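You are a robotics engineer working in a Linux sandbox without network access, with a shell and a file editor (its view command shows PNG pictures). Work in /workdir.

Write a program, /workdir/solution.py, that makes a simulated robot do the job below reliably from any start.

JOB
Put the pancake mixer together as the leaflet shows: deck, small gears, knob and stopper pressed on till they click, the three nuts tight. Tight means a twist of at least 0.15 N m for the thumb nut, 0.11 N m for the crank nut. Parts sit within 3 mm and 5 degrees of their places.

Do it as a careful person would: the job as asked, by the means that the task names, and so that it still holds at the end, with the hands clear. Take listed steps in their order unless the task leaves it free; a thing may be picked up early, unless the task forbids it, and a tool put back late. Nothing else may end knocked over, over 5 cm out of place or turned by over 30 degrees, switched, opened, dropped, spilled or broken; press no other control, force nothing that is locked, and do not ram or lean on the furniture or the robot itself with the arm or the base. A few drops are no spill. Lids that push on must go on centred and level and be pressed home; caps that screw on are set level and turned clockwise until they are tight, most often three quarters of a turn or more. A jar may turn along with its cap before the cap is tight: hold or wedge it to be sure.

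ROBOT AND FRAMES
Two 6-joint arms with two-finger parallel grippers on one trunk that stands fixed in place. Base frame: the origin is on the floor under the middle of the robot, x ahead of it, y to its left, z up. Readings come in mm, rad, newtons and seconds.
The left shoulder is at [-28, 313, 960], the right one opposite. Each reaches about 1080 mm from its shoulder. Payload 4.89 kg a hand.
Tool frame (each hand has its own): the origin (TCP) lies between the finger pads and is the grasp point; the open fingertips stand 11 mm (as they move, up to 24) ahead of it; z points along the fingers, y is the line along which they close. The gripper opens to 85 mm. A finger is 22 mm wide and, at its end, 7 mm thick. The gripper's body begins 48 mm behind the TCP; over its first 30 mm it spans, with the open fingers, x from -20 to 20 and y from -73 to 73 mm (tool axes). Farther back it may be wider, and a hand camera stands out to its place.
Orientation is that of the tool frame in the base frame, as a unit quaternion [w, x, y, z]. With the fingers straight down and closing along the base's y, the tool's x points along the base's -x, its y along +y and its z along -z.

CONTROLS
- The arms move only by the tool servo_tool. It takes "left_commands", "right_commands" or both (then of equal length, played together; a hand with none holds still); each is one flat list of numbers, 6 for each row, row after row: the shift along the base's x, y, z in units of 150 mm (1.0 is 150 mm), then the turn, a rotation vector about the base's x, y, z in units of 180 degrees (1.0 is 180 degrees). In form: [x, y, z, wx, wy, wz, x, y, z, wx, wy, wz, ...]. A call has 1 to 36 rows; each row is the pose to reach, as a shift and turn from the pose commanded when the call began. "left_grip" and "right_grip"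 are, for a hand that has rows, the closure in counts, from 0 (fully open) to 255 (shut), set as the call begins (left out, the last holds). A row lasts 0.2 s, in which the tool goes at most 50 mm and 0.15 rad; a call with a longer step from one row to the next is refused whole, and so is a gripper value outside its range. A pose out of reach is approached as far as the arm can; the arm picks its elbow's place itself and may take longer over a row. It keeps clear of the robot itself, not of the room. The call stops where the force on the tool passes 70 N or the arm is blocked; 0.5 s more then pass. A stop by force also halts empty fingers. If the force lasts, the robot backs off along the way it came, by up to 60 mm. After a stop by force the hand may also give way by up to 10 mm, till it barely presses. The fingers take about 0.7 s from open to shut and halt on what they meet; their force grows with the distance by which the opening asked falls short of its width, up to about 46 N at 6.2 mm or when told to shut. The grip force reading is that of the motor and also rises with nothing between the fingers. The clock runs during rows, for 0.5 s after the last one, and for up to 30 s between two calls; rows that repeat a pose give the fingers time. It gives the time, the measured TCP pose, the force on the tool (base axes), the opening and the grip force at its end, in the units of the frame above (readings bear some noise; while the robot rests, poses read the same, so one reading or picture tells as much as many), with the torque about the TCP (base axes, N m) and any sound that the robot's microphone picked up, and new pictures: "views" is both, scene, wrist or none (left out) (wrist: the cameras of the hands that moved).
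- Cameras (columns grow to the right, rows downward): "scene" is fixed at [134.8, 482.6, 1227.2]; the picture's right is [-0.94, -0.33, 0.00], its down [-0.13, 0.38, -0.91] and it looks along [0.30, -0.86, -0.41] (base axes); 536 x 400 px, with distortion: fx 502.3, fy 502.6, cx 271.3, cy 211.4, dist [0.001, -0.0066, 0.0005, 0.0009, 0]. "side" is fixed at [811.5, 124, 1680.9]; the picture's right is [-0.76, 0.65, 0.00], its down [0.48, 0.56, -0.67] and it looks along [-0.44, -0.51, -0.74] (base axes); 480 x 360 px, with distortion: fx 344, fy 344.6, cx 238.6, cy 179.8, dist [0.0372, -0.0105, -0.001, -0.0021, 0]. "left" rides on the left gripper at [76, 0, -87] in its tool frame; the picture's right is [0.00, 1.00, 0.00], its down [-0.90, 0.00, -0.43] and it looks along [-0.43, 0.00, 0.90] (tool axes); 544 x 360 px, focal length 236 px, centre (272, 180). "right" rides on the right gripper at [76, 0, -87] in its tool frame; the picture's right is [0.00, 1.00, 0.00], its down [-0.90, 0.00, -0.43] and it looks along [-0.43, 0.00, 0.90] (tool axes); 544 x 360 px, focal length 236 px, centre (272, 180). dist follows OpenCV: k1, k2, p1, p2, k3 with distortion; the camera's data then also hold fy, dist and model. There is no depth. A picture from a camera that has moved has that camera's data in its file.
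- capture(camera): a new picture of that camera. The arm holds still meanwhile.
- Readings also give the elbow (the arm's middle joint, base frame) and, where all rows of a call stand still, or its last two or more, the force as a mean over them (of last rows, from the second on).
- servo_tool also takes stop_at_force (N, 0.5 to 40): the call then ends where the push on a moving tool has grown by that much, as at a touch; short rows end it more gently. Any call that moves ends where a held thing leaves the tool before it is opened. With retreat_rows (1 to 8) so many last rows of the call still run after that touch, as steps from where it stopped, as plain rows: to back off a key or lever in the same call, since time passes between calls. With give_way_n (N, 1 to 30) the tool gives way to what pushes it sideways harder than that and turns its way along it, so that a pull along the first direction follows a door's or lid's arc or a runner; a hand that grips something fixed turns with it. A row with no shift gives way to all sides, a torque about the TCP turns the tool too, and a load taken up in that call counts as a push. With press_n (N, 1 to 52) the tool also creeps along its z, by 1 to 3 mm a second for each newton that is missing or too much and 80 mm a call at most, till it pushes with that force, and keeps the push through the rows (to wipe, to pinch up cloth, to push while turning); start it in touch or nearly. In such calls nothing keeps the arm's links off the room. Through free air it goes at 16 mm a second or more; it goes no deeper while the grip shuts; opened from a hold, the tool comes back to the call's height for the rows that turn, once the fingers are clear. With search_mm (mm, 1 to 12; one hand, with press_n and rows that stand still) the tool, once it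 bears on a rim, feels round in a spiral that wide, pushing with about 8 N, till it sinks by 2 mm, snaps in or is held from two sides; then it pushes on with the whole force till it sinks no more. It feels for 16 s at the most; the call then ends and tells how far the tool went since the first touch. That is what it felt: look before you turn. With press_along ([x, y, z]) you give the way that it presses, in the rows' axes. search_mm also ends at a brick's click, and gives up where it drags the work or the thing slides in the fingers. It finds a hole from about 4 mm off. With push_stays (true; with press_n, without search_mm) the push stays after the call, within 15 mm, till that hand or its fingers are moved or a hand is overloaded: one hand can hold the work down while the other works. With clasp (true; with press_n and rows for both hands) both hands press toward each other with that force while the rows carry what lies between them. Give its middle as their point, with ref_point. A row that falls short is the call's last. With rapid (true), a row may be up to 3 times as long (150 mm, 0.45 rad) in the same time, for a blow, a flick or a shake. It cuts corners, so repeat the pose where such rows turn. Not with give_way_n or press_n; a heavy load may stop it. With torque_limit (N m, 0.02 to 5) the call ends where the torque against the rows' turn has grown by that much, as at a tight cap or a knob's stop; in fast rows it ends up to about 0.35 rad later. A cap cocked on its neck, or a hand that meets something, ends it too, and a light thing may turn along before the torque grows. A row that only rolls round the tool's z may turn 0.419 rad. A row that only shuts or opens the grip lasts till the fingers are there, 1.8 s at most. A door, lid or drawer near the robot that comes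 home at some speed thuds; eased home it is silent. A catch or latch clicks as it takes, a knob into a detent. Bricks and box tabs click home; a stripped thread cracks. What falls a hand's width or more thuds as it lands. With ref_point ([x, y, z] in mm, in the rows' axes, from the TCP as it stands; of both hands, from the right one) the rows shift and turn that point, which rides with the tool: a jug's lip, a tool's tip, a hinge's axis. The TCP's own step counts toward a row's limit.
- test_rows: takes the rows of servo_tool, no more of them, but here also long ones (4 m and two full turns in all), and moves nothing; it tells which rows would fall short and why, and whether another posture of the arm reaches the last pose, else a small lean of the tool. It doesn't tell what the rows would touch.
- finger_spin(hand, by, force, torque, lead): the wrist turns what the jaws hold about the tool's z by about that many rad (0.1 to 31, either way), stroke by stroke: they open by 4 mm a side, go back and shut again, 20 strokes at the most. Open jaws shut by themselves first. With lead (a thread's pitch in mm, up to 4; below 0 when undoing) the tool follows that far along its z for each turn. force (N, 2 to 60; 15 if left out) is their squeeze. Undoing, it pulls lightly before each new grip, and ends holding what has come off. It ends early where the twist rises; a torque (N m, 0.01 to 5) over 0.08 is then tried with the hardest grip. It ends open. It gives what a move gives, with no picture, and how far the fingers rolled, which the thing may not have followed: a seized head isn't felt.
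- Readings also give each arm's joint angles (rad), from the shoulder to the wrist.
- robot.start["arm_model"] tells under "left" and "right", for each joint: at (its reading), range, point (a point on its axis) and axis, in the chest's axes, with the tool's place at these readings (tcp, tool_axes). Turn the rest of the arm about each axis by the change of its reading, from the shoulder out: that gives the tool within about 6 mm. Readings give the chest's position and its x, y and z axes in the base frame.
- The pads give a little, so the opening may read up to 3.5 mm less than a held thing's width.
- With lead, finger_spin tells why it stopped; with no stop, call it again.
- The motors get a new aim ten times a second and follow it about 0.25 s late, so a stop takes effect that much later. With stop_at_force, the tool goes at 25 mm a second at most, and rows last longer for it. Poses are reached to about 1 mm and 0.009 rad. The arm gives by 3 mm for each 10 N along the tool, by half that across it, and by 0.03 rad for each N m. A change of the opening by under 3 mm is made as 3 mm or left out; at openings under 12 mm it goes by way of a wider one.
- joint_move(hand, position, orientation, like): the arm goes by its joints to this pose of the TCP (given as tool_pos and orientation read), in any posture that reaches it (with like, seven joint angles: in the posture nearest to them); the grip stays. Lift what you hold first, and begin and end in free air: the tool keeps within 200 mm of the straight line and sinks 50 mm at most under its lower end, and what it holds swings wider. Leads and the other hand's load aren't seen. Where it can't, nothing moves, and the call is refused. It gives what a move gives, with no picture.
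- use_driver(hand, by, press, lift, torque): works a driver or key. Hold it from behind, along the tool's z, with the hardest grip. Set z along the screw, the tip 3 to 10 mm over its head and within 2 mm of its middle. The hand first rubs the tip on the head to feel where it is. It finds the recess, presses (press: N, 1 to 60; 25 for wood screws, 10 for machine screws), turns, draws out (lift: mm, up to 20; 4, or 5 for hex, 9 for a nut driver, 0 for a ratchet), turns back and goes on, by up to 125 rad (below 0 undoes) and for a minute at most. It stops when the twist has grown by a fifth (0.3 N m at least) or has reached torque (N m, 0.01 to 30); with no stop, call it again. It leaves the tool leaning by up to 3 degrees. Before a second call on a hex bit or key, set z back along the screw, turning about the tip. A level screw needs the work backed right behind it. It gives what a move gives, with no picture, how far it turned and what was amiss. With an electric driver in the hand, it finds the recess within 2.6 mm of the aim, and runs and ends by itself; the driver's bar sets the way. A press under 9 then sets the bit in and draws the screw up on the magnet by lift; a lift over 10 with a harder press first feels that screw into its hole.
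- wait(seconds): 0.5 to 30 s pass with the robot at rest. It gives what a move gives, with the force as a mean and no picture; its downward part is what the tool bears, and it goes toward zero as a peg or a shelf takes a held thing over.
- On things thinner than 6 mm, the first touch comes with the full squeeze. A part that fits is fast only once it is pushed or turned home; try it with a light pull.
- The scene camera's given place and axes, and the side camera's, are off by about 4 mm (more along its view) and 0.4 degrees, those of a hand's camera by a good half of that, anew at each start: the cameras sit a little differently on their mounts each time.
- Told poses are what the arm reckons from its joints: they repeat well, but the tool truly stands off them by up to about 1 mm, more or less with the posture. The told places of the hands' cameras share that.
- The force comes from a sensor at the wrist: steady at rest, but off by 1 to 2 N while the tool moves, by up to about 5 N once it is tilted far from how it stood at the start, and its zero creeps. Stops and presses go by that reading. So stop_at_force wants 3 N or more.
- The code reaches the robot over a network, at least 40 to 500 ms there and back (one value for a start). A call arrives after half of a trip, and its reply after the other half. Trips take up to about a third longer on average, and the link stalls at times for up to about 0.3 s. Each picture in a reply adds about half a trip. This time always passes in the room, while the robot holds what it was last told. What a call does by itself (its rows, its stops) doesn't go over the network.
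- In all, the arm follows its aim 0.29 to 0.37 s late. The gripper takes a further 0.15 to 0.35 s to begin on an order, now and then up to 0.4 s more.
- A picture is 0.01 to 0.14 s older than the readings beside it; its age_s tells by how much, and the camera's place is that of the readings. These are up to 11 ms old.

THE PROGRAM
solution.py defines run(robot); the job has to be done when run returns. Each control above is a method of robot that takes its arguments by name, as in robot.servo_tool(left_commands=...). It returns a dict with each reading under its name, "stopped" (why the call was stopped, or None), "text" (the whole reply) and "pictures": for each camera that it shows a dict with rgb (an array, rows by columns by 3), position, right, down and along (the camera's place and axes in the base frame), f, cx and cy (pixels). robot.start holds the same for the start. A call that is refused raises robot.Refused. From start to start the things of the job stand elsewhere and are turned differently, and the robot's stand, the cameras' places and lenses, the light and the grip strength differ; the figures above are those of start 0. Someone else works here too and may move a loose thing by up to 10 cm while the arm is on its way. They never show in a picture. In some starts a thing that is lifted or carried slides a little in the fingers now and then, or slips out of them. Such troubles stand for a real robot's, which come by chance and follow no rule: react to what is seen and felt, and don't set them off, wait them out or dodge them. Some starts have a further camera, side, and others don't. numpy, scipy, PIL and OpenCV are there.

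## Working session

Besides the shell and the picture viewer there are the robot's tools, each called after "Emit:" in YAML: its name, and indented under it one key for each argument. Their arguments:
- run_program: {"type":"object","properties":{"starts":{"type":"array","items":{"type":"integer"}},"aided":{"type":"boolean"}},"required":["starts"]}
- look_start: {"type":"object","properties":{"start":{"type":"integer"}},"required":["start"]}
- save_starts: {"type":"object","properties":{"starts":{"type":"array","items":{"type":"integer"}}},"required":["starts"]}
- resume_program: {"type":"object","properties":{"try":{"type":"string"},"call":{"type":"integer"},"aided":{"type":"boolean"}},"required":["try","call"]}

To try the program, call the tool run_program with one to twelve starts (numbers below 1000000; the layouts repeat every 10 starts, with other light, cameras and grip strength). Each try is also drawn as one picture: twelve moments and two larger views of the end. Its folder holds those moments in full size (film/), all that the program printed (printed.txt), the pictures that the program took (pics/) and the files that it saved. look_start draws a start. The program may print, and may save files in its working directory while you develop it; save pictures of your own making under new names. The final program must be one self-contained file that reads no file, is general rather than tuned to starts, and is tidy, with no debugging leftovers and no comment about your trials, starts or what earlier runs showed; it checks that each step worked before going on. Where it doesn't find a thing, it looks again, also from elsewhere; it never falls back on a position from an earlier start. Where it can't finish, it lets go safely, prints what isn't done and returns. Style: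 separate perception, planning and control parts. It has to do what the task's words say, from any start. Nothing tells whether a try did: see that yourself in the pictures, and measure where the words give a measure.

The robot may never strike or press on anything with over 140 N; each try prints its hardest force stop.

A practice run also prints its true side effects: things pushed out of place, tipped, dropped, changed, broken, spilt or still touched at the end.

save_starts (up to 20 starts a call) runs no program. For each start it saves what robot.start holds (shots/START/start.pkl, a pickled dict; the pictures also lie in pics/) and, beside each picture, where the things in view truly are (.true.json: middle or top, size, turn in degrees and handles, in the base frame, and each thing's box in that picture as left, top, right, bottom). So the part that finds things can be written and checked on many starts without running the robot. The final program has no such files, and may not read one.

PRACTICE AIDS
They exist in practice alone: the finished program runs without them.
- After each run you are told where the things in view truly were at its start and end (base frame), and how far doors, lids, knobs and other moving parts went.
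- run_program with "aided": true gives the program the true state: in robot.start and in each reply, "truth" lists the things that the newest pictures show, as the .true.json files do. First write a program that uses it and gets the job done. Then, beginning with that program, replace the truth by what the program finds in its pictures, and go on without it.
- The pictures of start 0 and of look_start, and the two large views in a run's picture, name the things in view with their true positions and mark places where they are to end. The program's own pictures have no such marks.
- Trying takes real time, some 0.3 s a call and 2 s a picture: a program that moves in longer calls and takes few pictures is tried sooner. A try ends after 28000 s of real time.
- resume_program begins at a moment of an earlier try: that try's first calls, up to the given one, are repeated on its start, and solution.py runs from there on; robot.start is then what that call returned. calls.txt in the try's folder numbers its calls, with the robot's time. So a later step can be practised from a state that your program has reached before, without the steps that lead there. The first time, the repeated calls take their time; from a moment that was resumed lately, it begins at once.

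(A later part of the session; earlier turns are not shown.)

Emit:
run_program:
  starts: [38,37,31]
  aided: true

```text
start 38: the program ran to its end; ended at 1365 s after 634 calls; force stops 0; side effects: none; picture: runs/016_start38/film.png
truly, at the start (base frame, mm): mixer bowl middle [484.0, -484.0, 792.0], turned 97.0 degrees; wire beater middle [599.0, -692.0, 802.0], turned -97.0 degrees; wire beater middle [489.0, -844.0, 802.0], turned -86.0 degrees; large gear wheel middle [424.0, -290.0, 774.0], turned 160.0 degrees; gear cover middle [425.0, -733.0, 767.0], turned -97.0 degrees; crank arm middle [511.0, -913.0, 763.0], turned 167.0 degrees; gear deck middle [532.0, -111.0, 785.0], turned -159.0 degrees; small gear middle [496.0, -280.0, 755.0], turned 100.0 degrees; small gear middle [335.0, -142.0, 746.0], turned 38.0 degrees; thumb nut middle [512.0, -771.0, 757.0], turned 26.0 degrees; thumb nut middle [594.0, -895.0, 757.0], turned -169.0 degrees; crank nut middle [366.0, -891.0, 757.0], turned -163.0 degrees; crank knob middle [544.0, -822.0, 764.0], turned 25.0 degrees; filler stopper middle [593.0, -342.0, 756.0], turned -177.0 degrees; plastic board middle [483.0, -191.0, 744.0], turned -93.0 degrees; plastic board middle [498.0, -781.0, 762.0], turned -97.0 degrees
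truly, at the end (base frame, mm): mixer bowl middle [482.0, -490.0, 792.0], turned 92.0 degrees; wire beater middle [466.0, -451.0, 815.0], turned -88.0 degrees; wire beater middle [499.0, -528.0, 815.0], turned -62.0 degrees; large gear wheel middle [482.0, -490.0, 875.0], turned 120.0 degrees; gear cover middle [482.0, -489.0, 868.0], turned -67.0 degrees; crank arm middle [511.0, -913.0, 763.0], turned 167.0 degrees; gear deck middle [482.0, -490.0, 874.0], turned 113.0 degrees; small gear middle [466.0, -451.0, 864.0], turned 24.0 degrees; small gear middle [499.0, -528.0, 864.0], turned -36.0 degrees; thumb nut middle [455.0, -426.0, 883.0], turned 36.0 degrees; thumb nut middle [593.0, -895.0, 757.0], turned -169.0 degrees; crank nut middle [366.0, -891.0, 757.0], turned -163.0 degrees; crank knob middle [544.0, -822.0, 764.0], turned 25.0 degrees; filler stopper middle [537.0, -466.0, 855.0], turned -90.0 degrees; plastic board middle [498.0, -781.0, 762.0], turned -97.0 degrees
   in hand [0.28, 0.02, 0.03] [0. 0. 0.] q 0.42  true +0.3 -0.6 +0.4 tilt 0 yaw -169
[1279 #595]   in hand [-0.42, -0.0, 0.48] [-0.   1.5  0. ] q 0.57  true +0.4 -0.2 +0.6 tilt 0 yaw 168
[1279 #595]   assembly False 4 moved [0.0, 0.0] 0.00 q 0.15  true -0.2 -3.2 -5.3 tilt 0 yaw 113
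Trying again: the mixer is no longer where it was seen.
[1281 #597]   in hand [-0.29, -0.0, 0.36] [-0.   1.5  0. ] q 0.51  true +0.3 -0.9 +0.8 tilt 0 yaw 168
[1285 #599]   in hand [-0.45, -0.01, 0.65] [-0.   1.4  0. ] q 0.51  true -0.5 +0.2 +1.0 tilt 0 yaw -169
[1291 #602]     put_down {'stop_at_force': 5.0} [ 594.1 -894.3  777. ] roll -0.12 F [ 0.1  0.4 -0.5] tq 0.010 op 24.3 stopped in row 8 (right hand): the for 
[1310 #610]   assembly False 3 moved [0.0, 0.0] 0.00 q 0.16  true -0.2 -3.2 -5.3 tilt 0 yaw 113
[1350 #625]   assembly False 3 moved [0.0, 0.0] 0.00 q 0.07  true +2.4 -0.1 -17.8 tilt 0 yaw 113
Traceback (most recent call last):
  File "solution.py", line 2214, in run
    try: j.run()
         ~~~~~^^
  File "solution.py", line 2142, in run
    self.do(step)
    ~~~~~~~^^^^^^
  File "solution.py", line 2128, in do
    if self.advance(step):
       ~~~~~~~~~~~~^^^^^^
  File "solution.py", line 2113, in advance
    self.view_seat(step)
    ~~~~~~~~~~~~~~^^^^^^
  File "solution.py", line 2008, in view_seat
    views = self.lookout.view_assembly(focus)
  File "solution.py", line 2171, in g
    try: r=f(self,*a,**k)
           ~^^^^^^^^^^^^^
  File "solution.py", line 1769, in view_assembly
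    moved = shifted(base.pose, (find_bowl(views, scene.of(BOARD)).place - bowl.place) * (1, 1, 0))
                                ~~~~~~~~~^^^^^^^^^^^^^^^^^^^^^^^^
  File "solution.py", line 748, in find_bowl
    place, response = sheet.peak(sheet.circles(views, 85, 105, 4) * (0.3 + sheet.disc_mean(cream, 75)))
                                 ~~~~~~~~~~~~~^^^^^^^^^^^^^^^^^^^
  File "solution.py", line 705, in circles
    return sum(cv2.filter2D(np.float32(part(total / seen)), -1, np.float32(part(ring))) for part in (np.real, np.imag))
  File "solution.py", line 705, in <genexpr>
    return sum(cv2.filter2D(np.float32(part(total / seen)), -1, np.float32(part(ring))) for part in (np.real, np.imag))
               ~~~~~~~~~~~~^^^^^^^^^^^^^^^^^^^^^^^^^^^^^^^^^^^^^^^^^^^^^^^^^^^^^^^^^^^^
cv2.error: OpenCV(4.12.0) :-1: error: (-5:Bad argument) in function 'filter2D'
> Overload resolution failed:
>  - src is not a numpy array, neither a scalar
>  - Expected Ptr<cv::UMat> for argument 'src'

start 37: the program ran to its end; ended at 1563 s after 635 calls; force stops 0; side effects: mixer pinion0 on the floor; picture: runs/016_start37/film.png
truly, at the start (base frame, mm): mixer bowl middle [412.0, -462.0, 792.0], turned 132.0 degrees; wire beater middle [482.0, -644.0, 802.0], turned 128.0 degrees; wire beater middle [565.0, -703.0, 802.0], turned 91.0 degrees; large gear wheel middle [315.0, -261.0, 774.0], turned -102.0 degrees; gear cover middle [375.0, -731.0, 767.0], turned -86.0 degrees; crank arm middle [477.0, -815.0, 763.0], turned -86.0 degrees; gear deck middle [499.0, -80.0, 785.0], turned 31.0 degrees; small gear middle [309.0, -192.0, 751.0], turned 0.0 degrees; small gear middle [421.0, -274.0, 755.0], turned 72.0 degrees; thumb nut middle [555.0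, -799.0, 757.0], turned -133.0 degrees; thumb nut middle [436.0, -892.0, 757.0], turned -51.0 degrees; crank nut middle [338.0, -912.0, 754.0], turned -8.0 degrees; crank knob middle [462.0, -715.0, 764.0], turned 102.0 degrees; filler stopper middle [526.0, -270.0, 760.0], turned 162.0 degrees; plastic board middle [444.0, -166.0, 744.0], turned -93.0 degrees; plastic board middle [456.0, -766.0, 762.0], turned -86.0 degrees
truly, at the end (base frame, mm): mixer bowl middle [412.0, -462.0, 792.0], turned 133.0 degrees; wire beater middle [433.0, -499.0, 815.0], turned 143.0 degrees; wire beater middle [391.0, -426.0, 815.0], turned 106.0 degrees; large gear wheel middle [315.0, -261.0, 774.0], turned -102.0 degrees; gear cover middle [375.0, -731.0, 767.0], turned -86.0 degrees; crank arm middle [477.0, -815.0, 763.0], turned -86.0 degrees; gear deck middle [412.0, -462.0, 874.0], turned -60.0 degrees; small gear middle [687.0, -241.0, 6.0], turned 83.0 degrees; small gear middle [433.0, -499.0, 864.0], turned 45.0 degrees; thumb nut middle [555.0, -799.0, 757.0], turned -133.0 degrees; thumb nut middle [436.0, -892.0, 757.0], turned -51.0 degrees; crank nut middle [338.0, -912.0, 754.0], turned -8.0 degrees; crank knob middle [462.0, -715.0, 764.0], turned 102.0 degrees; filler stopper middle [360.0, -493.0, 855.0], turned 132.0 degrees; plastic board middle [456.0, -766.0, 762.0], turned -86.0 degrees; leaflet middle [732.0, -493.0, 873.0], turned -81.0 degrees
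tilt 0 yaw 106 q 0.68 in deck [-41.8  -0.2 -74.8] 75.0
[ 457 #173] CHECK beater True
The beater is in place.
[ 474 #179] inspect True small gear [ 419.9 -274.2  754.8] tilt 0.0 yaw 12.0 | true +1.1 +0.2 +0.2 tilt 0 yaw 72 merits [120.1]
[ 474 #179] take small gear band 0 pitch 0 off 0 depth 4.5 open 37 goal [ 432.8 -499.6  858.1] tilt 0
[ 490 #184]     take {} [ 420.4 -274.5  774.4] roll 0.09 F [ 0.4 -1.  -0.3] tq 0.010 op 22.1  
[ 491 #185]   in hand [0.15, -0.04, 0.02] [-0.   0.   0.1] q 0.69  true +1.3 +0.8 +0.2 tilt 0 yaw 72
[ 497 #188]   in hand [-0.33, -0.05, 0.37] [-0.  -0.4 -0.1] q 0.63  true +1.2 +0.3 +0.3 tilt 0 yaw 45
[ 497 #188]   assembly True 4 moved [-0.01, 0.23] -0.19 q 0.58  true +0.2 +1.0 -0.1 tilt 0 yaw -60
[ 502 #190]   in hand [-0.08, -0.03, 0.1] [-0.  -0.4 -0. ] q 0.68  true +0.9 +0.4 +0.4 tilt 0 yaw 45
[ 502 #190]   assembly True 5 moved [0.07, 0.16] -0.03 q 0.47  true +0.1 +0.8 -0.2 tilt 0 yaw -60
[ 507 #192]     lower_into {'stop_at_force': 5.0} [ 432.6 -499.3  885. ] roll -0.05 F [ 0.3 -1.   1. ] tq 0.010 op 22.1 stopped in row 14 (right hand): the fo 
[ 507 #192]       at [-0.2 -0.   1.1]
[ 508 #193]     press_home {'press_n': 15} [ 432.9 -499.4  884.7] roll -0.05 F [-3.1  0.4 16.5] tq 0.010 op 22.1  
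[ 510 #194]     press_home {'press_n': 30} [ 432.7 -499.6  883.7] roll -0.05 F [-4.9  1.3 29.4] tq 0.010 op 22.1  heard: snap
[ 510 #194]   lowered [-0.  -0.4 -0.2]
[ 536 #203]   assembly True 3 moved [-0.2, 0.14] 0.12 q 0.60  true +0.3 +0.7 -0.2 tilt 0 yaw -60
[ 536 #203] on seat True small gear [ 432.2 -499.8  863.4] tilt 1.1 yaw 15.2 | true +0.8 +0.8 +0.6 tilt 0 yaw 45 q 0.72 in deck [42.5  0.2 19.6] 75.2
[ 536 #203] CHECK small gear True
The small gear is in place.
[ 554 #208]     inspect {} [ 319.2 -201.2  820.2] roll -2.25 F [-0.7 -1.5 -1.2] tq -0.070 op 85.2  heard: thud, thud
[ 566 #213] inspect False small gear [ 309.1 -192.8  750. ] tilt 37.5 yaw -0.7 | true +123.9 -306.2 +114.0 tilt 0 yaw 45 merits [6.3]
Trying again: no small gear was found.
Trying again: no small gear was found.
Trying again: no small gear was found.
Trying again: no small gear was found.
Trying again: no small gear was found.
Trying again: no small gear was found.
Trying again: no small gear was found.
Trying again: no small gear was found.
Trying again: no small gear was found.
Trying again: no small gear was found.
Giving up: the small gear could not be fitted. Not done: small gear, large gear, cover, thumb nut, thumb nut, crank arm, crank nut, knob

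start 31: the program ran to its end; ended at 2435 s after 925 calls; force stops 0; side effects: none; picture: runs/016_start31/film.png
truly, at the start (base frame, mm): mixer bowl middle [467.0, -539.0, 792.0], turned 174.0 degrees; wire beater middle [336.0, -728.0, 802.0], turned -97.0 degrees; wire beater middle [529.0, -795.0, 802.0], turned -90.0 degrees; large gear wheel middle [322.0, -330.0, 774.0], turned -145.0 degrees; gear cover middle [356.0, -875.0, 767.0], turned -77.0 degrees; crank arm middle [508.0, -943.0, 763.0], turned -64.0 degrees; gear deck middle [510.0, -129.0, 785.0], turned 61.0 degrees; small gear middle [424.0, -298.0, 755.0], turned 149.0 degrees; small gear middle [356.0, -177.0, 755.0], turned -99.0 degrees; thumb nut middle [556.0, -704.0, 757.0], turned -6.0 degrees; crank nut middle [573.0, -859.0, 753.0], turned 160.0 degrees; crank knob middle [588.0, -906.0, 752.0], turned -84.0 degrees; filler stopper middle [497.0, -279.0, 760.0], turned -133.0 degrees; plastic board middle [446.0, -232.0, 744.0], turned -99.0 degrees; plastic board middle [439.0, -820.0, 762.0], turned -90.0 degrees
truly, at the end (base frame, mm): mixer bowl middle [471.0, -541.0, 792.0], turned 170.0 degrees; wire beater middle [494.0, -507.0, 815.0], turned -19.0 degrees; large gear wheel middle [471.0, -542.0, 875.0], turned 149.0 degrees; gear cover middle [471.0, -541.0, 868.0], turned -124.0 degrees; crank arm middle [508.0, -943.0, 763.0], turned -64.0 degrees; gear deck middle [471.0, -541.0, 874.0], turned 56.0 degrees; small gear middle [494.0, -507.0, 864.0], turned 177.0 degrees; small gear middle [448.0, -576.0, 864.0], turned 116.0 degrees; thumb nut middle [432.0, -599.0, 883.0], turned -116.0 degrees; thumb nut middle [510.0, -483.0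, 883.0], turned 116.0 degrees; crank nut middle [573.0, -859.0, 753.0], turned 160.0 degrees; crank knob middle [588.0, -906.0, 752.0], turned -84.0 degrees; filler stopper middle [521.0, -575.0, 855.0], turned -167.0 degrees; plastic board middle [439.0, -820.0, 762.0], turned -90.0 degrees; leaflet middle [740.0, -531.0, 873.0], turned -89.0 degrees
2] roll -2.14 F [-5.5 -5.  12.6] tq 0.000 op 23.7  
[1379 #493]     screw {'press_n': 12} [ 433.  -597.9  904.2] roll -2.03 F [-3.3 -1.9 12.7] tq 0.010 op 23.7  
[1381 #494]     screw {'press_n': 12} [ 433.2 -597.9  904.1] roll -1.92 F [ 0.7 -0.4 12.1] tq 0.010 op 23.7  
[1382 #495]     screw {'press_n': 12} [ 433.2 -597.9  904.1] roll -1.81 F [ 0.2 -0.4 11.2] tq 0.030 op 23.7  
[1384 #496]     screw {'press_n': 12} [ 433.3 -598.   904. ] roll -1.71 F [ 1.7  1.9 11.7] tq 0.080 op 23.7  
[1385 #497]     screw {'press_n': 12} [ 432.8 -598.2  903.9] roll -1.60 F [ 2.7  0.6 13.2] tq 0.070 op 23.2  
[1387 #498]     screw {'press_n': 12} [ 432.8 -598.3  903.9] roll -1.49 F [ 1.4  2.  12.2] tq 0.160 op 23.2  
[1388 #499]     screw {'press_n': 12} [ 432.8 -598.4  903.8] roll -1.38 F [ 0.9  1.7 12. ] tq 0.240 op 23.2  
[1390 #500]     screw {'press_n': 12} [ 432.1 -598.6  903.8] roll -1.27 F [ 2.3 -0.4 12.4] tq 0.270 op 23.2  
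[1411 #508]   assembly True 3 moved [2.93, -3.63] 3.46 q 0.41  true +0.3 +0.2 +0.3 tilt 0 yaw 56
[1411 #508] on seat False thumb nut [ 440.4 -604.3  883.3] tilt 0.0 yaw -86.2 | true -8.4 +5.3 -0.3 tilt 0 yaw -116 q 0.16 in deck [-70.1  -1.3  37.8] -150.1
[1411 #508] CHECK thumb nut False
[1427 #514] inspect False thumb nut [ 440.4 -604.3  883.3] tilt 0.0 yaw -86.2 | true -8.4 +5.3 -0.3 tilt 0 yaw -116 merits [ -7.7  12.8 -24.1 -19.6]
Trying again: no thumb nut was found.
Trying again: no thumb nut was found.
[1692 #620] inspect False thumb nut [ 510.5 -483.   882.1] tilt 0.0 yaw -0.1 | true -0.5 +0.0 +0.9 tilt 0 yaw 116 merits [-100]
Trying again: no thumb nut was found.
[1815 #669] inspect False thumb nut [ 510.  -483.2  882.1] tilt 0.0 yaw 0.1 | true +0.0 +0.2 +0.9 tilt 0 yaw 116 merits [-100.   -14.4]
Trying again: no thumb nut was found.
Trying again: no thumb nut was found.
[2033 #759] inspect False thumb nut [ 510.4 -483.3  882.1] tilt 0.0 yaw -0.3 | true -0.4 +0.3 +0.9 tilt 0 yaw 116 merits [-100.   -16.5 -100. ]
Trying again: no thumb nut was found.
[2154 #807] inspect False thumb nut [ 510.1 -483.2  882.1] tilt 0.0 yaw 1.1 | true -0.1 +0.2 +0.9 tilt 0 yaw 116 merits [-100.  -100.   -12.6]
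Trying again: no thumb nut was found.
[2273 #855] inspect False thumb nut [ 510.2 -483.3  882.1] tilt 0.0 yaw 0.1 | true -0.2 +0.3 +0.9 tilt 0 yaw 116 merits [-100.   -14.6 -100. ]
Trying again: no thumb nut was found.
Trying again: no thumb nut was found.
Giving up: the thumb nut could not be fitted. Not done: thumb nut, crank arm, crank nut, knob
```

```bash
cd /workdir; cat > tmp/p.sh <<'E'
#!/bin/sh
# p.sh run from to : compact view of a trace
sed -n "$2,$3p" runs/$1/printed.txt | sed -e "s/stopped in row \([0-9]*\) (right hand): /STOP\1 /; s/'stop_at_force'/sf/; s/'press_n'/pn/; s/'torque_limit'/tl/; s/  */ /g; s/\[ /[/g" | cut -c1-${4:-170}
E
chmod +x tmp/p.sh; wc -l runs/016*/printed.txt; tmp/p.sh 016_start38 1 260 | grep -v "screw {pn: 12" | grep -v "in hand"
```

```text
  251 runs/016_start31/printed.txt
   95 runs/016_start37/printed.txt
  346 runs/016_start38/printed.txt
  692 total
[102 #50] stock [('deck', 0), ('cover', 0), ('large gear', 0), ('beater', 0), ('beater', 0), ('knob', 0), ('stopper', 38), ('small gear', 0), ('small gear', 0), ('thumb n
[148 #56] assembly True 3 moved [0.99, -0.32] -0.03 q 0.43 true +0.2 -0.7 -0.5 tilt 0 yaw 97
[164 #62] inspect True deck [532.1 -111.2 785.2] tilt 0.0 yaw -159.4 | true -0.1 +0.2 -0.2 tilt 0 yaw -159 merits [114.8]
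[164 #62] take deck band 0 pitch 0 off 0 depth 15.0 open 26 goal [483.8 -483.3 837.5] tilt 0
[176 #67] take {} [532. -111.2 788.1] roll -0.28 F [0. 0. 0.4] tq -0.010 op 11.6 
[193 #75] lower_into {sf: 5.0} [484. -483.4 878.1] roll 0.32 F [-0.3 0.4 0.6] tq -0.010 op 11.6 STOP11 the fo 
[193 #75] at [0.3 -0.1 1.2]
[195 #76] press_home {pn: 15} [484.1 -483.5 878. ] roll 0.32 F [-2.4 1.3 12.8] tq 0.000 op 11.6 
[197 #77] press_home {pn: 30} [483.9 -483.3 877.1] roll 0.32 F [-7.4 3. 27.3] tq 0.030 op 11.6 heard: snap
[197 #77] lowered [0.2 -0. 0.2]
[218 #86] on seat True deck [484. -483.1 874.4] tilt 0.4 yaw 119.8 | true -0.0 -0.9 -0.4 tilt 0 yaw 120 q 0.54 in deck [0. 0. 0.] -0.0
[218 #86] CHECK deck True
The deck is in place.
[231 #92] inspect True stopper [592.4 -341.8 755.1] tilt 36.1 yaw -0.6 | true +0.6 -0.2 +0.9 tilt 36 yaw -176 merits [98.5]
[231 #92] take stopper band 0 pitch 15 off 0 depth 4.5 open 30 goal [575.8 -212.9 751.7] tilt 0
[246 #97] take {} [593.7 -352.1 778.5] roll 1.53 F [0.9 -0.1 2.1] tq 0.020 op 16.0 
[254 #101] SLID 3.9 stopper [578.1 -212.9 803.9] tilt 15.6 yaw 119.4 | true -1.1 -0.1 +2.1 tilt 3 yaw -51
[261 #104] put_down {sf: 5.0} [575.4 -213.4 787.2] roll -0.10 F [0.6 0.4 1.1] tq 0.010 op 16.0 STOP9 the for 
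[280 #112] inspect True stopper [572.4 -214.2 760.2] tilt 0.0 yaw -0.0 | true +0.6 +0.2 -0.2 tilt 0 yaw -53 merits [120.5]
[280 #112] take stopper band 0 pitch 0 off 0 depth 5.5 open 30 goal [535.9 -453.3 842.5] tilt 0
[294 #117] take {} [572.1 -214.4 784.2] roll -0.12 F [0.7 0.7 0.4] tq -0.010 op 16.0 
[299 #121] SLID 3.1 stopper [537.2 -453.7 945.3] tilt 1.7 yaw -30.3 | true -1.2 -0.3 +3.7 tilt 1 yaw -83
[299 #121] assembly True 4 moved [-0.05, -0.06] -0.10 q 0.50 true +0.2 -0.8 -0.0 tilt 0 yaw 120
[305 #123] assembly True 5 moved [-0.03, -0.03] -0.02 q 0.53 true +0.2 -0.8 -0.1 tilt 0 yaw 120
[309 #125] lower_into {sf: 5.0} [535.7 -453.6 883.4] roll -0.08 F [1.7 1.2 0.6] tq 0.010 op 16.0 STOP10 the fo 
[309 #125] at [0.8 -0.5 2.6]
[310 #126] press_home {pn: 15} [535.5 -453.7 879.4] roll -0.08 F [1.1 0.8 14.1] tq 0.010 op 16.0 
[312 #127] press_home {pn: 30} [535.6 -453.4 878.2] roll -0.08 F [-3.3 3.2 29.7] tq 0.000 op 16.0 heard: snap
[312 #127] lowered [0.8 -0.3 -2.6]
[330 #135] assembly True 3 moved [-0.03, 0.19] 0.19 q 0.55 true +0.3 -0.0 -0.1 tilt 0 yaw 120
[330 #135] on seat True stopper [535.6 -453.3 853.5] tilt 1.8 yaw -30.1 | true +0.4 -0.7 +1.5 tilt 0 yaw -83 q 0.63 in deck [-0.4 -59.5 4.4] -150.0
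[330 #135] CHECK stopper True
The stopper is in place.
[346 #141] inspect True beater [598.6 -691.9 801.7] tilt 0.0 yaw 0.0 | true +0.4 -0.1 +0.3 tilt 0 yaw -97 merits [97.8]
[346 #141] take beater band 0 pitch 0 off 0 depth 4.5 open 24 goal [462.8 -446.6 762.6] tilt 0
[359 #146] take {} [598.3 -692.2 869.6] roll 0.09 F [0.7 0.2 2.2] tq 0.020 op 10.1 
[367 #150] SLID 1.1 beater [464. -447.4 987.8] tilt 1.0 yaw 14.7 | true -1.0 +0.4 +0.2 tilt 0 yaw -82
[367 #150] assembly True 4 moved [-0.08, -0.02] -0.03 q 0.45 true +0.3 +0.0 -0.1 tilt 0 yaw 120
[372 #152] assembly True 5 moved [-0.06, 0.03] -0.15 q 0.50 true +0.4 -0.0 -0.1 tilt 0 yaw 120
[382 #155] lower_into {sf: 5.0} [462.5 -446.6 883. ] roll 0.12 F [0.3 1.1 0.6] tq 0.020 op 10.1 STOP12 the fo 
[382 #155] at [-0.5 -0.5 -0.4]
[384 #156] press_home {pn: 8} [462.3 -446.5 882.6] roll 0.12 F [-1.6 1. 8. ] tq 0.020 op 10.1 
[384 #156] lowered [-0.3 -0.8 -0.8]
[405 #164] assembly True 3 moved [-0.13, 0.04] 0.01 q 0.48 true +0.5 -0.1 -0.1 tilt 0 yaw 120
[405 #164] on seat True beater [461.7 -447.3 815.9] tilt 1.8 yaw 14.7 | true +1.3 +0.3 -0.9 tilt 0 yaw -82 q 0.57 in deck [41. 2.8 -74.7] -105.0
[405 #164] CHECK beater True
The beater is in place.
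[421 #170] inspect True beater [488.6 -843.2 801.7] tilt 0.0 yaw 0.0 | true +0.4 -0.8 +0.3 tilt 0 yaw -86 merits [97.3]
[421 #170] take beater band 0 pitch 0 off 0 depth 4.5 open 24 goal [504.3 -519.4 762.6] tilt 0
[432 #175] take {} [488.5 -843.1 869.8] roll 0.04 F [0.6 0.9 0.1] tq 0.020 op 10.1 
[438 #179] SLID 0.9 beater [503.9 -519.7 986.6] tilt 1.2 yaw 29.4 | true +0.1 -0.3 -0.6 tilt 0 yaw -57
[438 #179] assembly True 4 moved [0.14, 0.08] -0.20 q 0.59 true +0.4 -0.1 -0.1 tilt 0 yaw 120
[444 #181] assembly True 5 moved [0.03, -0.07] -0.01 q 0.54 true +0.4 -0.1 -0.1 tilt 0 yaw 120
[453 #184] lower_into {sf: 5.0} [503.6 -518.9 882.9] roll 0.02 F [0.6 1.3 0. ] tq 0.020 op 10.1 STOP13 the fo 
[453 #184] at [0. 0.2 -0.2]
[455 #185] press_home {pn: 8} [503.6 -518.9 882.9] roll 0.02 F [-1.1 1.7 7.5] tq 0.030 op 10.1 
[455 #185] lowered [0. 0.2 -0.2]
[476 #193] assembly True 3 moved [0.28, -0.09] 0.15 q 0.50 true +0.1 +0.0 -0.1 tilt 0 yaw 120
[476 #193] on seat True beater [503.8 -520.4 815.7] tilt 1.8 yaw 29.6 | true +0.2 +0.4 -0.7 tilt 0 yaw -57 q 0.57 in deck [-43.6 2.3 -74.9] -90.0
[476 #193] CHECK beater True
The beater is in place.
[490 #199] inspect True small gear [494.6 -279.6 754.9] tilt 0.0 yaw 9.7 | true +1.4 -0.4 +0.1 tilt 0 yaw 100 merits [105.8]
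[490 #199] take small gear band 0 pitch 0 off 0 depth 4.5 open 37 goal [463.1 -446.5 858.1] tilt 0
[502 #204] take {} [495.8 -279.5 775.1] roll 0.11 F [0.5 0.2 0.4] tq 0.010 op 22.0 
[509 #208] assembly True 4 moved [-0.1, 0.02] -0.10 q 0.36 true +0.2 +0.0 -0.1 tilt 0 yaw 120
[514 #210] assembly True 5 moved [-0.01, -0.09] 0.27 q 0.36 true +0.2 +0.1 -0.1 tilt 0 yaw 120
[518 #212] lower_into {sf: 5.0} [463.3 -447.1 892.3] roll 0.91 F [0.4 0.4 -0.1] tq 0.020 op 22.0 STOP10 the fo 
[518 #212] at [0.1 -0.1 7.8]
[522 #215] lower_into {sf: 5.0} [462.7 -447.4 892.1] roll 0.91 F [0.2 0.5 0.4] tq 0.030 op 22.0 STOP5 the for 
[522 #215] at [-0.2 -0.3 7.6]
[526 #218] lower_into {sf: 5.0} [463.8 -447.8 892.9] roll 0.90 F [0.3 0.6 -0.1] tq 0.000 op 22.0 STOP3 the for 
[526 #218] at [0.6 -0.8 8.4]
[531 #221] lower_into {sf: 5.0} [463.3 -447. 885.3] roll 0.90 F [0.6 0.5 0.2] tq 0.000 op 22.0 STOP11 the fo 
[531 #221] at [0.4 0.1 0.8]
[533 #222] press_home {pn: 15} [463.5 -447.1 885. ] roll 0.90 F [-2.6 1.1 13.4] tq 0.000 op 22.0 
[535 #223] press_home {pn: 30} [463.4 -446.9 883.9] roll 0.91 F [-6. 2.8 28.8] tq 0.020 op 22.0 heard: snap
[535 #223] lowered [0.5 0.1 -0.6]
[555 #231] assembly True 3 moved [-0.46, 0.12] -0.28 q 0.43 true +0.7 -0.0 -0.1 tilt 0 yaw 120
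[555 #231] on seat True small gear [462.9 -446.3 864. ] tilt 0.4 yaw -59.7 | true +1.1 -0.7 +0.0 tilt 0 yaw 30 q 0.63 in deck [41.1 -0.2 20.2] -179.2
[555 #231] CHECK small gear True
The small gear is in place.
[571 #237] inspect True small gear [333.3 -142.1 746.1] tilt 0.0 yaw 8.4 | true +1.7 +0.1 -0.1 tilt 180 yaw 38 merits [99.7]
[571 #237] take small gear band 0 pitch 0 off 0 depth 4.5 open 37 goal [504. -519.5 858.1] tilt 0
[586 #242] take {} [333.5 -141.5 766. ] roll 0.03 F [0.5 1. 0.3] tq 0.020 op 22.0 
[595 #246] assembly True 4 moved [0.08, -0.03] -0.11 q 0.48 true +0.6 -0.0 -0.1 tilt 0 yaw 120
[600 #248] assembly True 5 moved [0.05, -0.05] 0.07 q 0.45 true +0.5 +0.0 -0.1 tilt 0 yaw 120
[604 #250] lower_into {sf: 5.0} [504.1 -519.2 893. ] roll 0.28 F [0.4 0.1 0.2] tq 0.010 op 22.0 STOP8 the for 
[604 #250] at [0.1 0.2 8.8]
[608 #253] lower_into {sf: 5.0} [503.7 -520.1 893.6] roll 0.27 F [0.6 0.7 0. ] tq 0.000 op 22.0 STOP5 the for 
[608 #253] at [-0.4 -0.5 9.4]
[612 #256] lower_into {sf: 5.0} [504.4 -519.4 893.3] roll 0.27 F [-0.2 0.8 0.1] tq 0.000 op 22.0 STOP6 the for 
[612 #256] at [0.4 0. 9.1]
[616 #259] lower_into {sf: 5.0} [504.3 -519.3 892.9] roll 0.28 F [0.2 0.4 -0.3] tq 0.000 op 22.0 STOP5 the for 
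[616 #259] at [0.3 0.1 8.7]
[620 #262] lower_into {sf: 5.0} [504.7 -519.1 893.2] roll 0.28 F [0.1 0.9 0.7] tq 0.000 op 22.0 STOP4 the for 
[620 #262] at [0.6 0.5 9. ]
[624 #265] lower_into {sf: 5.0} [503.6 -518.5 892.8] roll 0.28 F [-0.1 0.3 -0.5] tq -0.010 op 22.0 STOP6 the for 
[624 #265] at [-0.4 0.9 8.6]
[628 #268] lower_into {sf: 5.0} [503.1 -519.5 893.4] roll 0.27 F [0.1 0.9 -0.1] tq -0.010 op 22.0 STOP4 the for 
[628 #268] at [-0.9 -0.1 9.2]
[632 #271] lower_into {sf: 5.0} [503.5 -519.7 893.1] roll 0.27 F [0. 0.6 -0.5] tq -0.010 op 22.0 STOP5 the for 
[632 #271] at [-0.6 -0.1 8.9]
[636 #274] lower_into {sf: 5.0} [503.4 -520.6 893.8] roll 0.27 F [-0.2 1. 0.1] tq 0.000 op 22.0 STOP5 the for 
[636 #274] at [-0.6 -1.2 9.6]
[640 #277] lower_into {sf: 5.0} [504.4 -519.9 893.7] roll 0.27 F [-0.7 1.4 1.4] tq -0.010 op 22.0 STOP4 the for 
[640 #277] at [0.4 -0.5 9.5]
[644 #280] lower_into {sf: 5.0} [505.5 -518.7 894.3] roll 0.28 F [0.1 0.6 0.8] tq 0.010 op 22.0 STOP5 the for 
[644 #280] at [1.4 0.9 10.1]
[648 #283] lower_into {sf: 5.0} [503.9 -518.5 893.4] roll 0.28 F [0.2 0.6 0.1] tq 0.000 op 22.0 STOP6 the for 
[648 #283] at [-0.1 0.9 9.2]
[652 #286] lower_into {sf: 5.0} [502.7 -518.4 894.3] roll 0.28 F [0.3 1.1 0.3] tq -0.010 op 22.0 STOP4 the for 
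[652 #286] at [-1.3 1.1 10.1]
[656 #289] lower_into {sf: 5.0} [503.5 -520. 893.5] roll 0.27 F [-0.5 0.8 0.4] tq 0.000 op 22.0 STOP6 the for 
[656 #289] at [-0.5 -0.4 9.3]
[660 #292] lower_into {sf: 5.0} [505. -520.7 894.1] roll 0.28 F [0.1 0.9 0.3] tq 0.020 op 22.0 STOP5 the for 
[660 #292] at [0.8 -1.4 9.9]
[664 #295] lower_into {sf: 5.0} [505.3 -519.7 894.2] roll 0.27 F [0.5 0.3 0.4] tq 0.000 op 22.0 STOP6 the for 
[664 #295] at [1.3 -0.1 10. ]
[668 #298] lower_into {sf: 5.0} [504.6 -517.8 893.9] roll 0.29 F [0.4 0.3 0.2] tq 0.010 op 22.0 STOP5 the for 
[668 #298] at [0.5 1.5 9.7]
[672 #301] lower_into {sf: 5.0} [502.7 -518.2 894.1] roll 0.27 F [0.3 0.8 0.2] tq 0.010 op 22.0 STOP5 the for 
[672 #301] at [-1.3 1.4 9.9]
[676 #304] lower_into {sf: 5.0} [502.2 -520.4 894.1] roll 0.27 F [0.6 0.6 0.2] tq 0.020 op 22.0 STOP5 the for 
[676 #304] at [-1.7 -1. 9.9]
[681 #307] lower_into {sf: 5.0} [501.7 -520.2 894.2] roll 0.28 F [-0.5 0.6 0.5] tq 0.010 op 22.0 STOP5 the for 
[681 #307] at [-2.5 -0.7 10. ]
[685 #310] lower_into {sf: 5.0} [502.1 -520.9 894. ] roll 0.26 F [-0.1 0.8 0.4] tq 0.010 op 22.0 STOP6 the for 
[685 #310] at [-1.9 -1.3 9.8]
[689 #313] lower_into {sf: 5.0} [503.2 -521.6 893.9] roll 0.28 F [-0.1 1.1 0.1] tq 0.000 op 22.0 STOP5 the for 
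[689 #313] at [-0.9 -2.3 9.7]
[693 #316] lower_into {sf: 5.0} [504.2 -521.9 894. ] roll 0.27 F [-0.3 0.7 1.3] tq 0.010 op 22.0 STOP6 the for 
[693 #316] at [0.2 -2.3 9.8]
[697 #319] lower_into {sf: 5.0} [505.6 -520.4 893.8] roll 0.27 F [0.5 0.9 0.9] tq 0.010 op 22.0 STOP6 the for 
[697 #319] at [1.6 -0.8 9.6]
[701 #322] lower_into {sf: 5.0} [505.7 -520.4 894. ] roll 0.28 F [-0.2 0.6 0.5] tq 0.000 op 22.0 STOP5 the for 
[701 #322] at [1.6 -1.1 9.8]
[705 #325] lower_into {sf: 5.0} [506.2 -518.3 894. ] roll 0.27 F [0. 0.9 0.9] tq 0.010 op 22.0 STOP4 the for 
[705 #325] at [2.2 1.3 9.8]
[710 #328] lower_into {sf: 5.0} [505.9 -518.5 894. ] roll 0.28 F [-0.1 1. 0.5] tq 0.010 op 22.0 STOP6 the for 
[710 #328] at [1.8 0.9 9.8]
[714 #331] lower_into {sf: 5.0} [504. -516.9 894. ] roll 0.29 F [0. 0.6 0.6] tq 0.010 op 22.0 STOP6 the for 
[714 #331] at [-0.1 2.5 9.8]
[718 #334] lower_into {sf: 5.0} [503.5 -517.2 894.1] roll 0.27 F [0.3 0.6 0.5] tq 0.020 op 22.0 STOP5 the for 
[718 #334] at [-0.5 2.5 9.9]
[722 #337] lower_into {sf: 5.0} [502.9 -518. 894.1] roll 0.28 F [-0.2 0.4 0.4] tq 0.010 op 22.0 STOP5 the for 
[722 #337] at [-1.2 1.4 9.9]
[726 #340] lower_into {sf: 5.0} [501.9 -518.5 893.9] roll 0.27 F [0.4 0.2 0.7] tq 0.000 op 22.0 STOP6 the for 
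[726 #340] at [-2.2 0.9 9.7]
[731 #343] lower_into {sf: 5.0} [503. -521.9 894. ] roll 0.27 F [-0.1 1.3 0.5] tq 0.020 op 22.0 STOP5 the for 
[731 #343] at [-1. -2.3 9.8]
[735 #346] lower_into {sf: 5.0} [504.8 -520.8 894. ] roll 0.27 F [0.3 1. 0.2] tq 0.010 op 22.0 STOP5 the for 
[735 #346] at [0.8 -1.2 9.8]
[739 #349] lower_into {sf: 5.0} [506. -519.2 894. ] roll 0.27 F [-0.4 1. 0.2] tq 0.010 op 22.0 STOP6 the for 
[739 #349] at [2. 0.4 9.8]
[743 #352] lower_into {sf: 5.0} [505.3 -517. 893.9] roll 0.29 F [0.3 1.3 0.3] tq 0.010 op 22.0 STOP5 the for 
[743 #352] at [1.2 2.3 9.7]
[747 #355] lower_into {sf: 5.0} [502.7 -517. 893.9] roll 0.27 F [0.5 0.9 0.5] tq -0.010 op 22.0 STOP5 the for 
[747 #355] at [-1.3 2.6 9.7]
[751 #358] lower_into {sf: 5.0} [501.5 -519.2 894. ] roll 0.28 F [0. 0.8 0.2] tq 0.000 op 22.0 STOP6 the for 
[751 #358] at [-2.6 0.2 9.8]
Trying again: the small gear did not find its seat.
[767 #366] put_down {sf: 5.0} [334.1 -142.4 765.9] roll 0.03 F [0.4 0.7 0. ] tq 0.020 op 22.0 STOP7 the for 
[787 #374] assembly True 3 moved [0.38, -0.08] 0.24 q 0.50 true +0.1 +0.1 -0.2 tilt 0 yaw 120
[803 #380] inspect True small gear [333.6 -142.5 746.1] tilt 0.0 yaw 8.7 | true +1.4 +0.5 -0.1 tilt 180 yaw 38 merits [99.2]
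[803 #380] take small gear band 0 pitch 0 off 0 depth 4.5 open 37 goal [504.7 -519.6 858.2] tilt 0
[817 #385] take {} [334.4 -142.3 765.8] roll 0.02 F [0.3 1. 0. ] tq 0.020 op 22.0 
[826 #389] assembly True 4 moved [-0.04, -0.06] -0.08 q 0.56 true +0.2 +0.2 -0.2 tilt 0 yaw 120
[830 #391] assembly True 5 moved [0.03, 0.01] 0.06 q 0.53 true +0.2 +0.2 -0.2 tilt 0 yaw 120
[835 #393] lower_into {sf: 5.0} [505. -519.9 885.1] roll 0.26 F [0.2 0.8 0.9] tq 0.020 op 22.0 STOP14 the fo 
[835 #393] at [0.4 -0. 1.1]
[837 #394] press_home {pn: 15} [505.2 -519.9 884.7] roll 0.26 F [-1.8 1.7 14.7] tq 0.000 op 22.0 
[839 #395] press_home {pn: 30} [505. -519.9 883.8] roll 0.26 F [-5.5 3.2 30.4] tq 0.000 op 22.0 heard: snap
[839 #395] lowered [0.4 -0.1 -0.2]
[860 #403] assembly True 3 moved [0.07, 0.04] -0.10 q 0.52 true +0.1 +0.1 -0.2 tilt 0 yaw 120
[860 #403] on seat True small gear [504.4 -519.3 864. ] tilt 0.9 yaw -60.4 | true +0.6 -0.7 +0.0 tilt 180 yaw -30 q 0.64 in deck [-42.5 0.1 20.1] -180.0
[860 #403] CHECK small gear True
The small gear is in place.
[876 #409] inspect True large gear [423.7 -289.7 773.8] tilt 0.0 yaw 4.4 | true +0.3 -0.3 +0.2 tilt 0 yaw 160 merits [111.8]
[876 #409] take large gear band 0 pitch 0 off 0 depth 8.0 open 36 goal [483.9 -483.1 850.2] tilt 0
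[888 #414] take {} [423.6 -289.5 794.3] roll -0.09 F [-0.1 0.6 0.1] tq -0.010 op 22.0 
[895 #418] assembly True 4 moved [0.01, -0.07] 0.02 q 0.52 true +0.1 +0.2 -0.2 tilt 0 yaw 120
[899 #420] assembly True 5 moved [0.04, -0.01] 0.07 q 0.52 true +0.0 +0.2 -0.2 tilt 0 yaw 120
[908 #423] lower_into {sf: 5.0} [483.7 -483. 895.2] roll 0.06 F [0.7 0.9 0.5] tq 0.030 op 22.0 STOP13 the fo 
[908 #423] at [-0. 0. -0.5]
[910 #424] press_home {pn: 8} [483.8 -482.9 895.2] roll 0.06 F [0.1 1.3 7.2] tq 0.010 op 22.0 
[910 #424] lowered [0. 0. -0.5]
[926 #433] assembly True 3 moved [-0.16, 0.04] -0.24 q 0.43 true +0.2 +0.2 -0.2 tilt 0 yaw 120
[926 #433] on seat True large gear [484. -483.1 875.3] tilt 0.4 yaw -30.0 | true -0.0 +0.1 -0.3 tilt 0 yaw 126 q 0.57 in deck [-0. -0.4 12.6] -149.5
[926 #433] CHECK large gear True
The large gear is in place.
[942 #439] inspect True cover [425. -732.2 766.9] tilt 0.0 yaw 83.4 | true -0.0 -0.8 +0.1 tilt 0 yaw -97 merits [127.7]
[942 #439] take cover band 0 pitch 0 off 0 depth 5.5 open 48 goal [483.8 -483.2 850.2] tilt 0
[955 #444] take {} [425. -732.5 797.6] roll 0.17 F [1. 0.3 0.4] tq 0.030 op 34.0 
[962 #448] SLID 0.8 cover [485.2 -483.4 953.1] tilt 0.6 yaw 119.2 | true -0.2 +0.4 +0.9 tilt 0 yaw -61
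[962 #448] assembly True 4 moved [0.04, 0.02] -0.31 q 0.53 true +0.2 +0.2 -0.2 tilt 0 yaw 120
[965 #450] assembly True 5 moved [0.05, -0.06] -0.05 q 0.51 true +0.1 +0.2 -0.2 tilt 0 yaw 120
[976 #454] press_home {pn: 8} [483.8 -483.1 898.6] roll 0.08 F [-0.3 1.2 5.5] tq 0.090 op 34.0 
[976 #454] lowered [0.3 -0.1 -1. ]
[995 #462] assembly True 3 moved [-0.26, 0.37] 0.43 q 0.40 true +0.4 -0.1 -0.2 tilt 0 yaw 120
[995 #462] on seat True cover [483.7 -482.9 867.5] tilt 0.4 yaw 118.7 | true +0.3 -0.1 +0.5 tilt 0 yaw -61 q 0.55 in deck [-0.1 0.1 11.6] -0.8
[995 #462] CHECK cover True
The cover is in place.
[1011 #468] inspect True thumb nut [512. -770.5 756.7] tilt 0.0 yaw -0.0 | true -0.0 -0.5 +0.3 tilt 0 yaw 26 merits [99.9]
[1011 #468] take thumb nut band 0 pitch 0 off 0 depth 5.5 open 38 goal [449.1 -421.8 875.4] tilt 0
[1023 #473] take {} [512.2 -770.2 776.7] roll -0.11 F [0.9 0.5 0. ] tq 0.010 op 23.2 
[1031 #477] SLID 0.8 thumb nut [448.9 -421.6 943.7] tilt 1.9 yaw 29.6 | true +0.1 -0.4 +1.3 tilt 1 yaw 56
[1031 #477] assembly True 4 moved [-0.0, -0.19] 0.14 q 0.40 true +0.4 +0.0 -0.3 tilt 0 yaw 120
[1035 #479] assembly True 5 moved [0.1, 0.01] 0.05 q 0.36 true +0.3 +0.0 -0.4 tilt 0 yaw 120
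[1040 #481] lower_into {sf: 5.0} [447.4 -421.5 909.2] roll -0.09 F [1.1 0.1 0.9] tq 0.020 op 23.2 STOP11 the fo 
[1040 #481] at [-0.7 -0.3 4.9]
[1040 #481] lowered [-0.7 -0.3 4.9]
[1044 #484] screw {} [448.8 -421.1 909.3] roll -2.81 F [-0.8 0.7 -0.2] tq 0.000 op 23.9 
[1050 #485] screw {tl: 0.07, pn: 4} [448.3 -421.2 908.3] roll 2.80 F [-2. 2.9 2.2] tq 0.040 op 23.9 
[1062 #489] screw {tl: 0.07} [447.8 -421.5 906.8] roll 2.80 F [-0.9 5.3 1.7] tq 0.040 op 23.2 
[1073 #493] screw {tl: 0.07} [449. -422.7 905.2] roll 2.80 F [1.1 -2.2 -0.4] tq 0.040 op 23.2 
[1084 #497] screw {tl: 0.07} [447.9 -421.4 904.3] roll 2.80 F [0.2 1.2 -0.1] tq 0.050 op 23.2 
[1096 #501] screw {tl: 0.07} [448.5 -421.6 903.4] roll 2.80 F [-0.6 2.4 -0.6] tq 0.050 op 23.2 
[1107 #505] screw {tl: 0.07} [448.3 -421.6 902.5] roll 2.80 F [-0.2 3.5 0.4] tq 0.030 op 23.2 
[1116 #509] screw {tl: 0.07} [448.1 -419.4 902.4] roll -1.23 F [-0.1 1.6 -0.2] tq -0.010 op 23.2 STOP5 the tor 
[1121 #512] screw {} [448.9 -421. 902.8] roll -2.79 F [0.4 2.9 0.4] tq 0.010 op 23.9 
```

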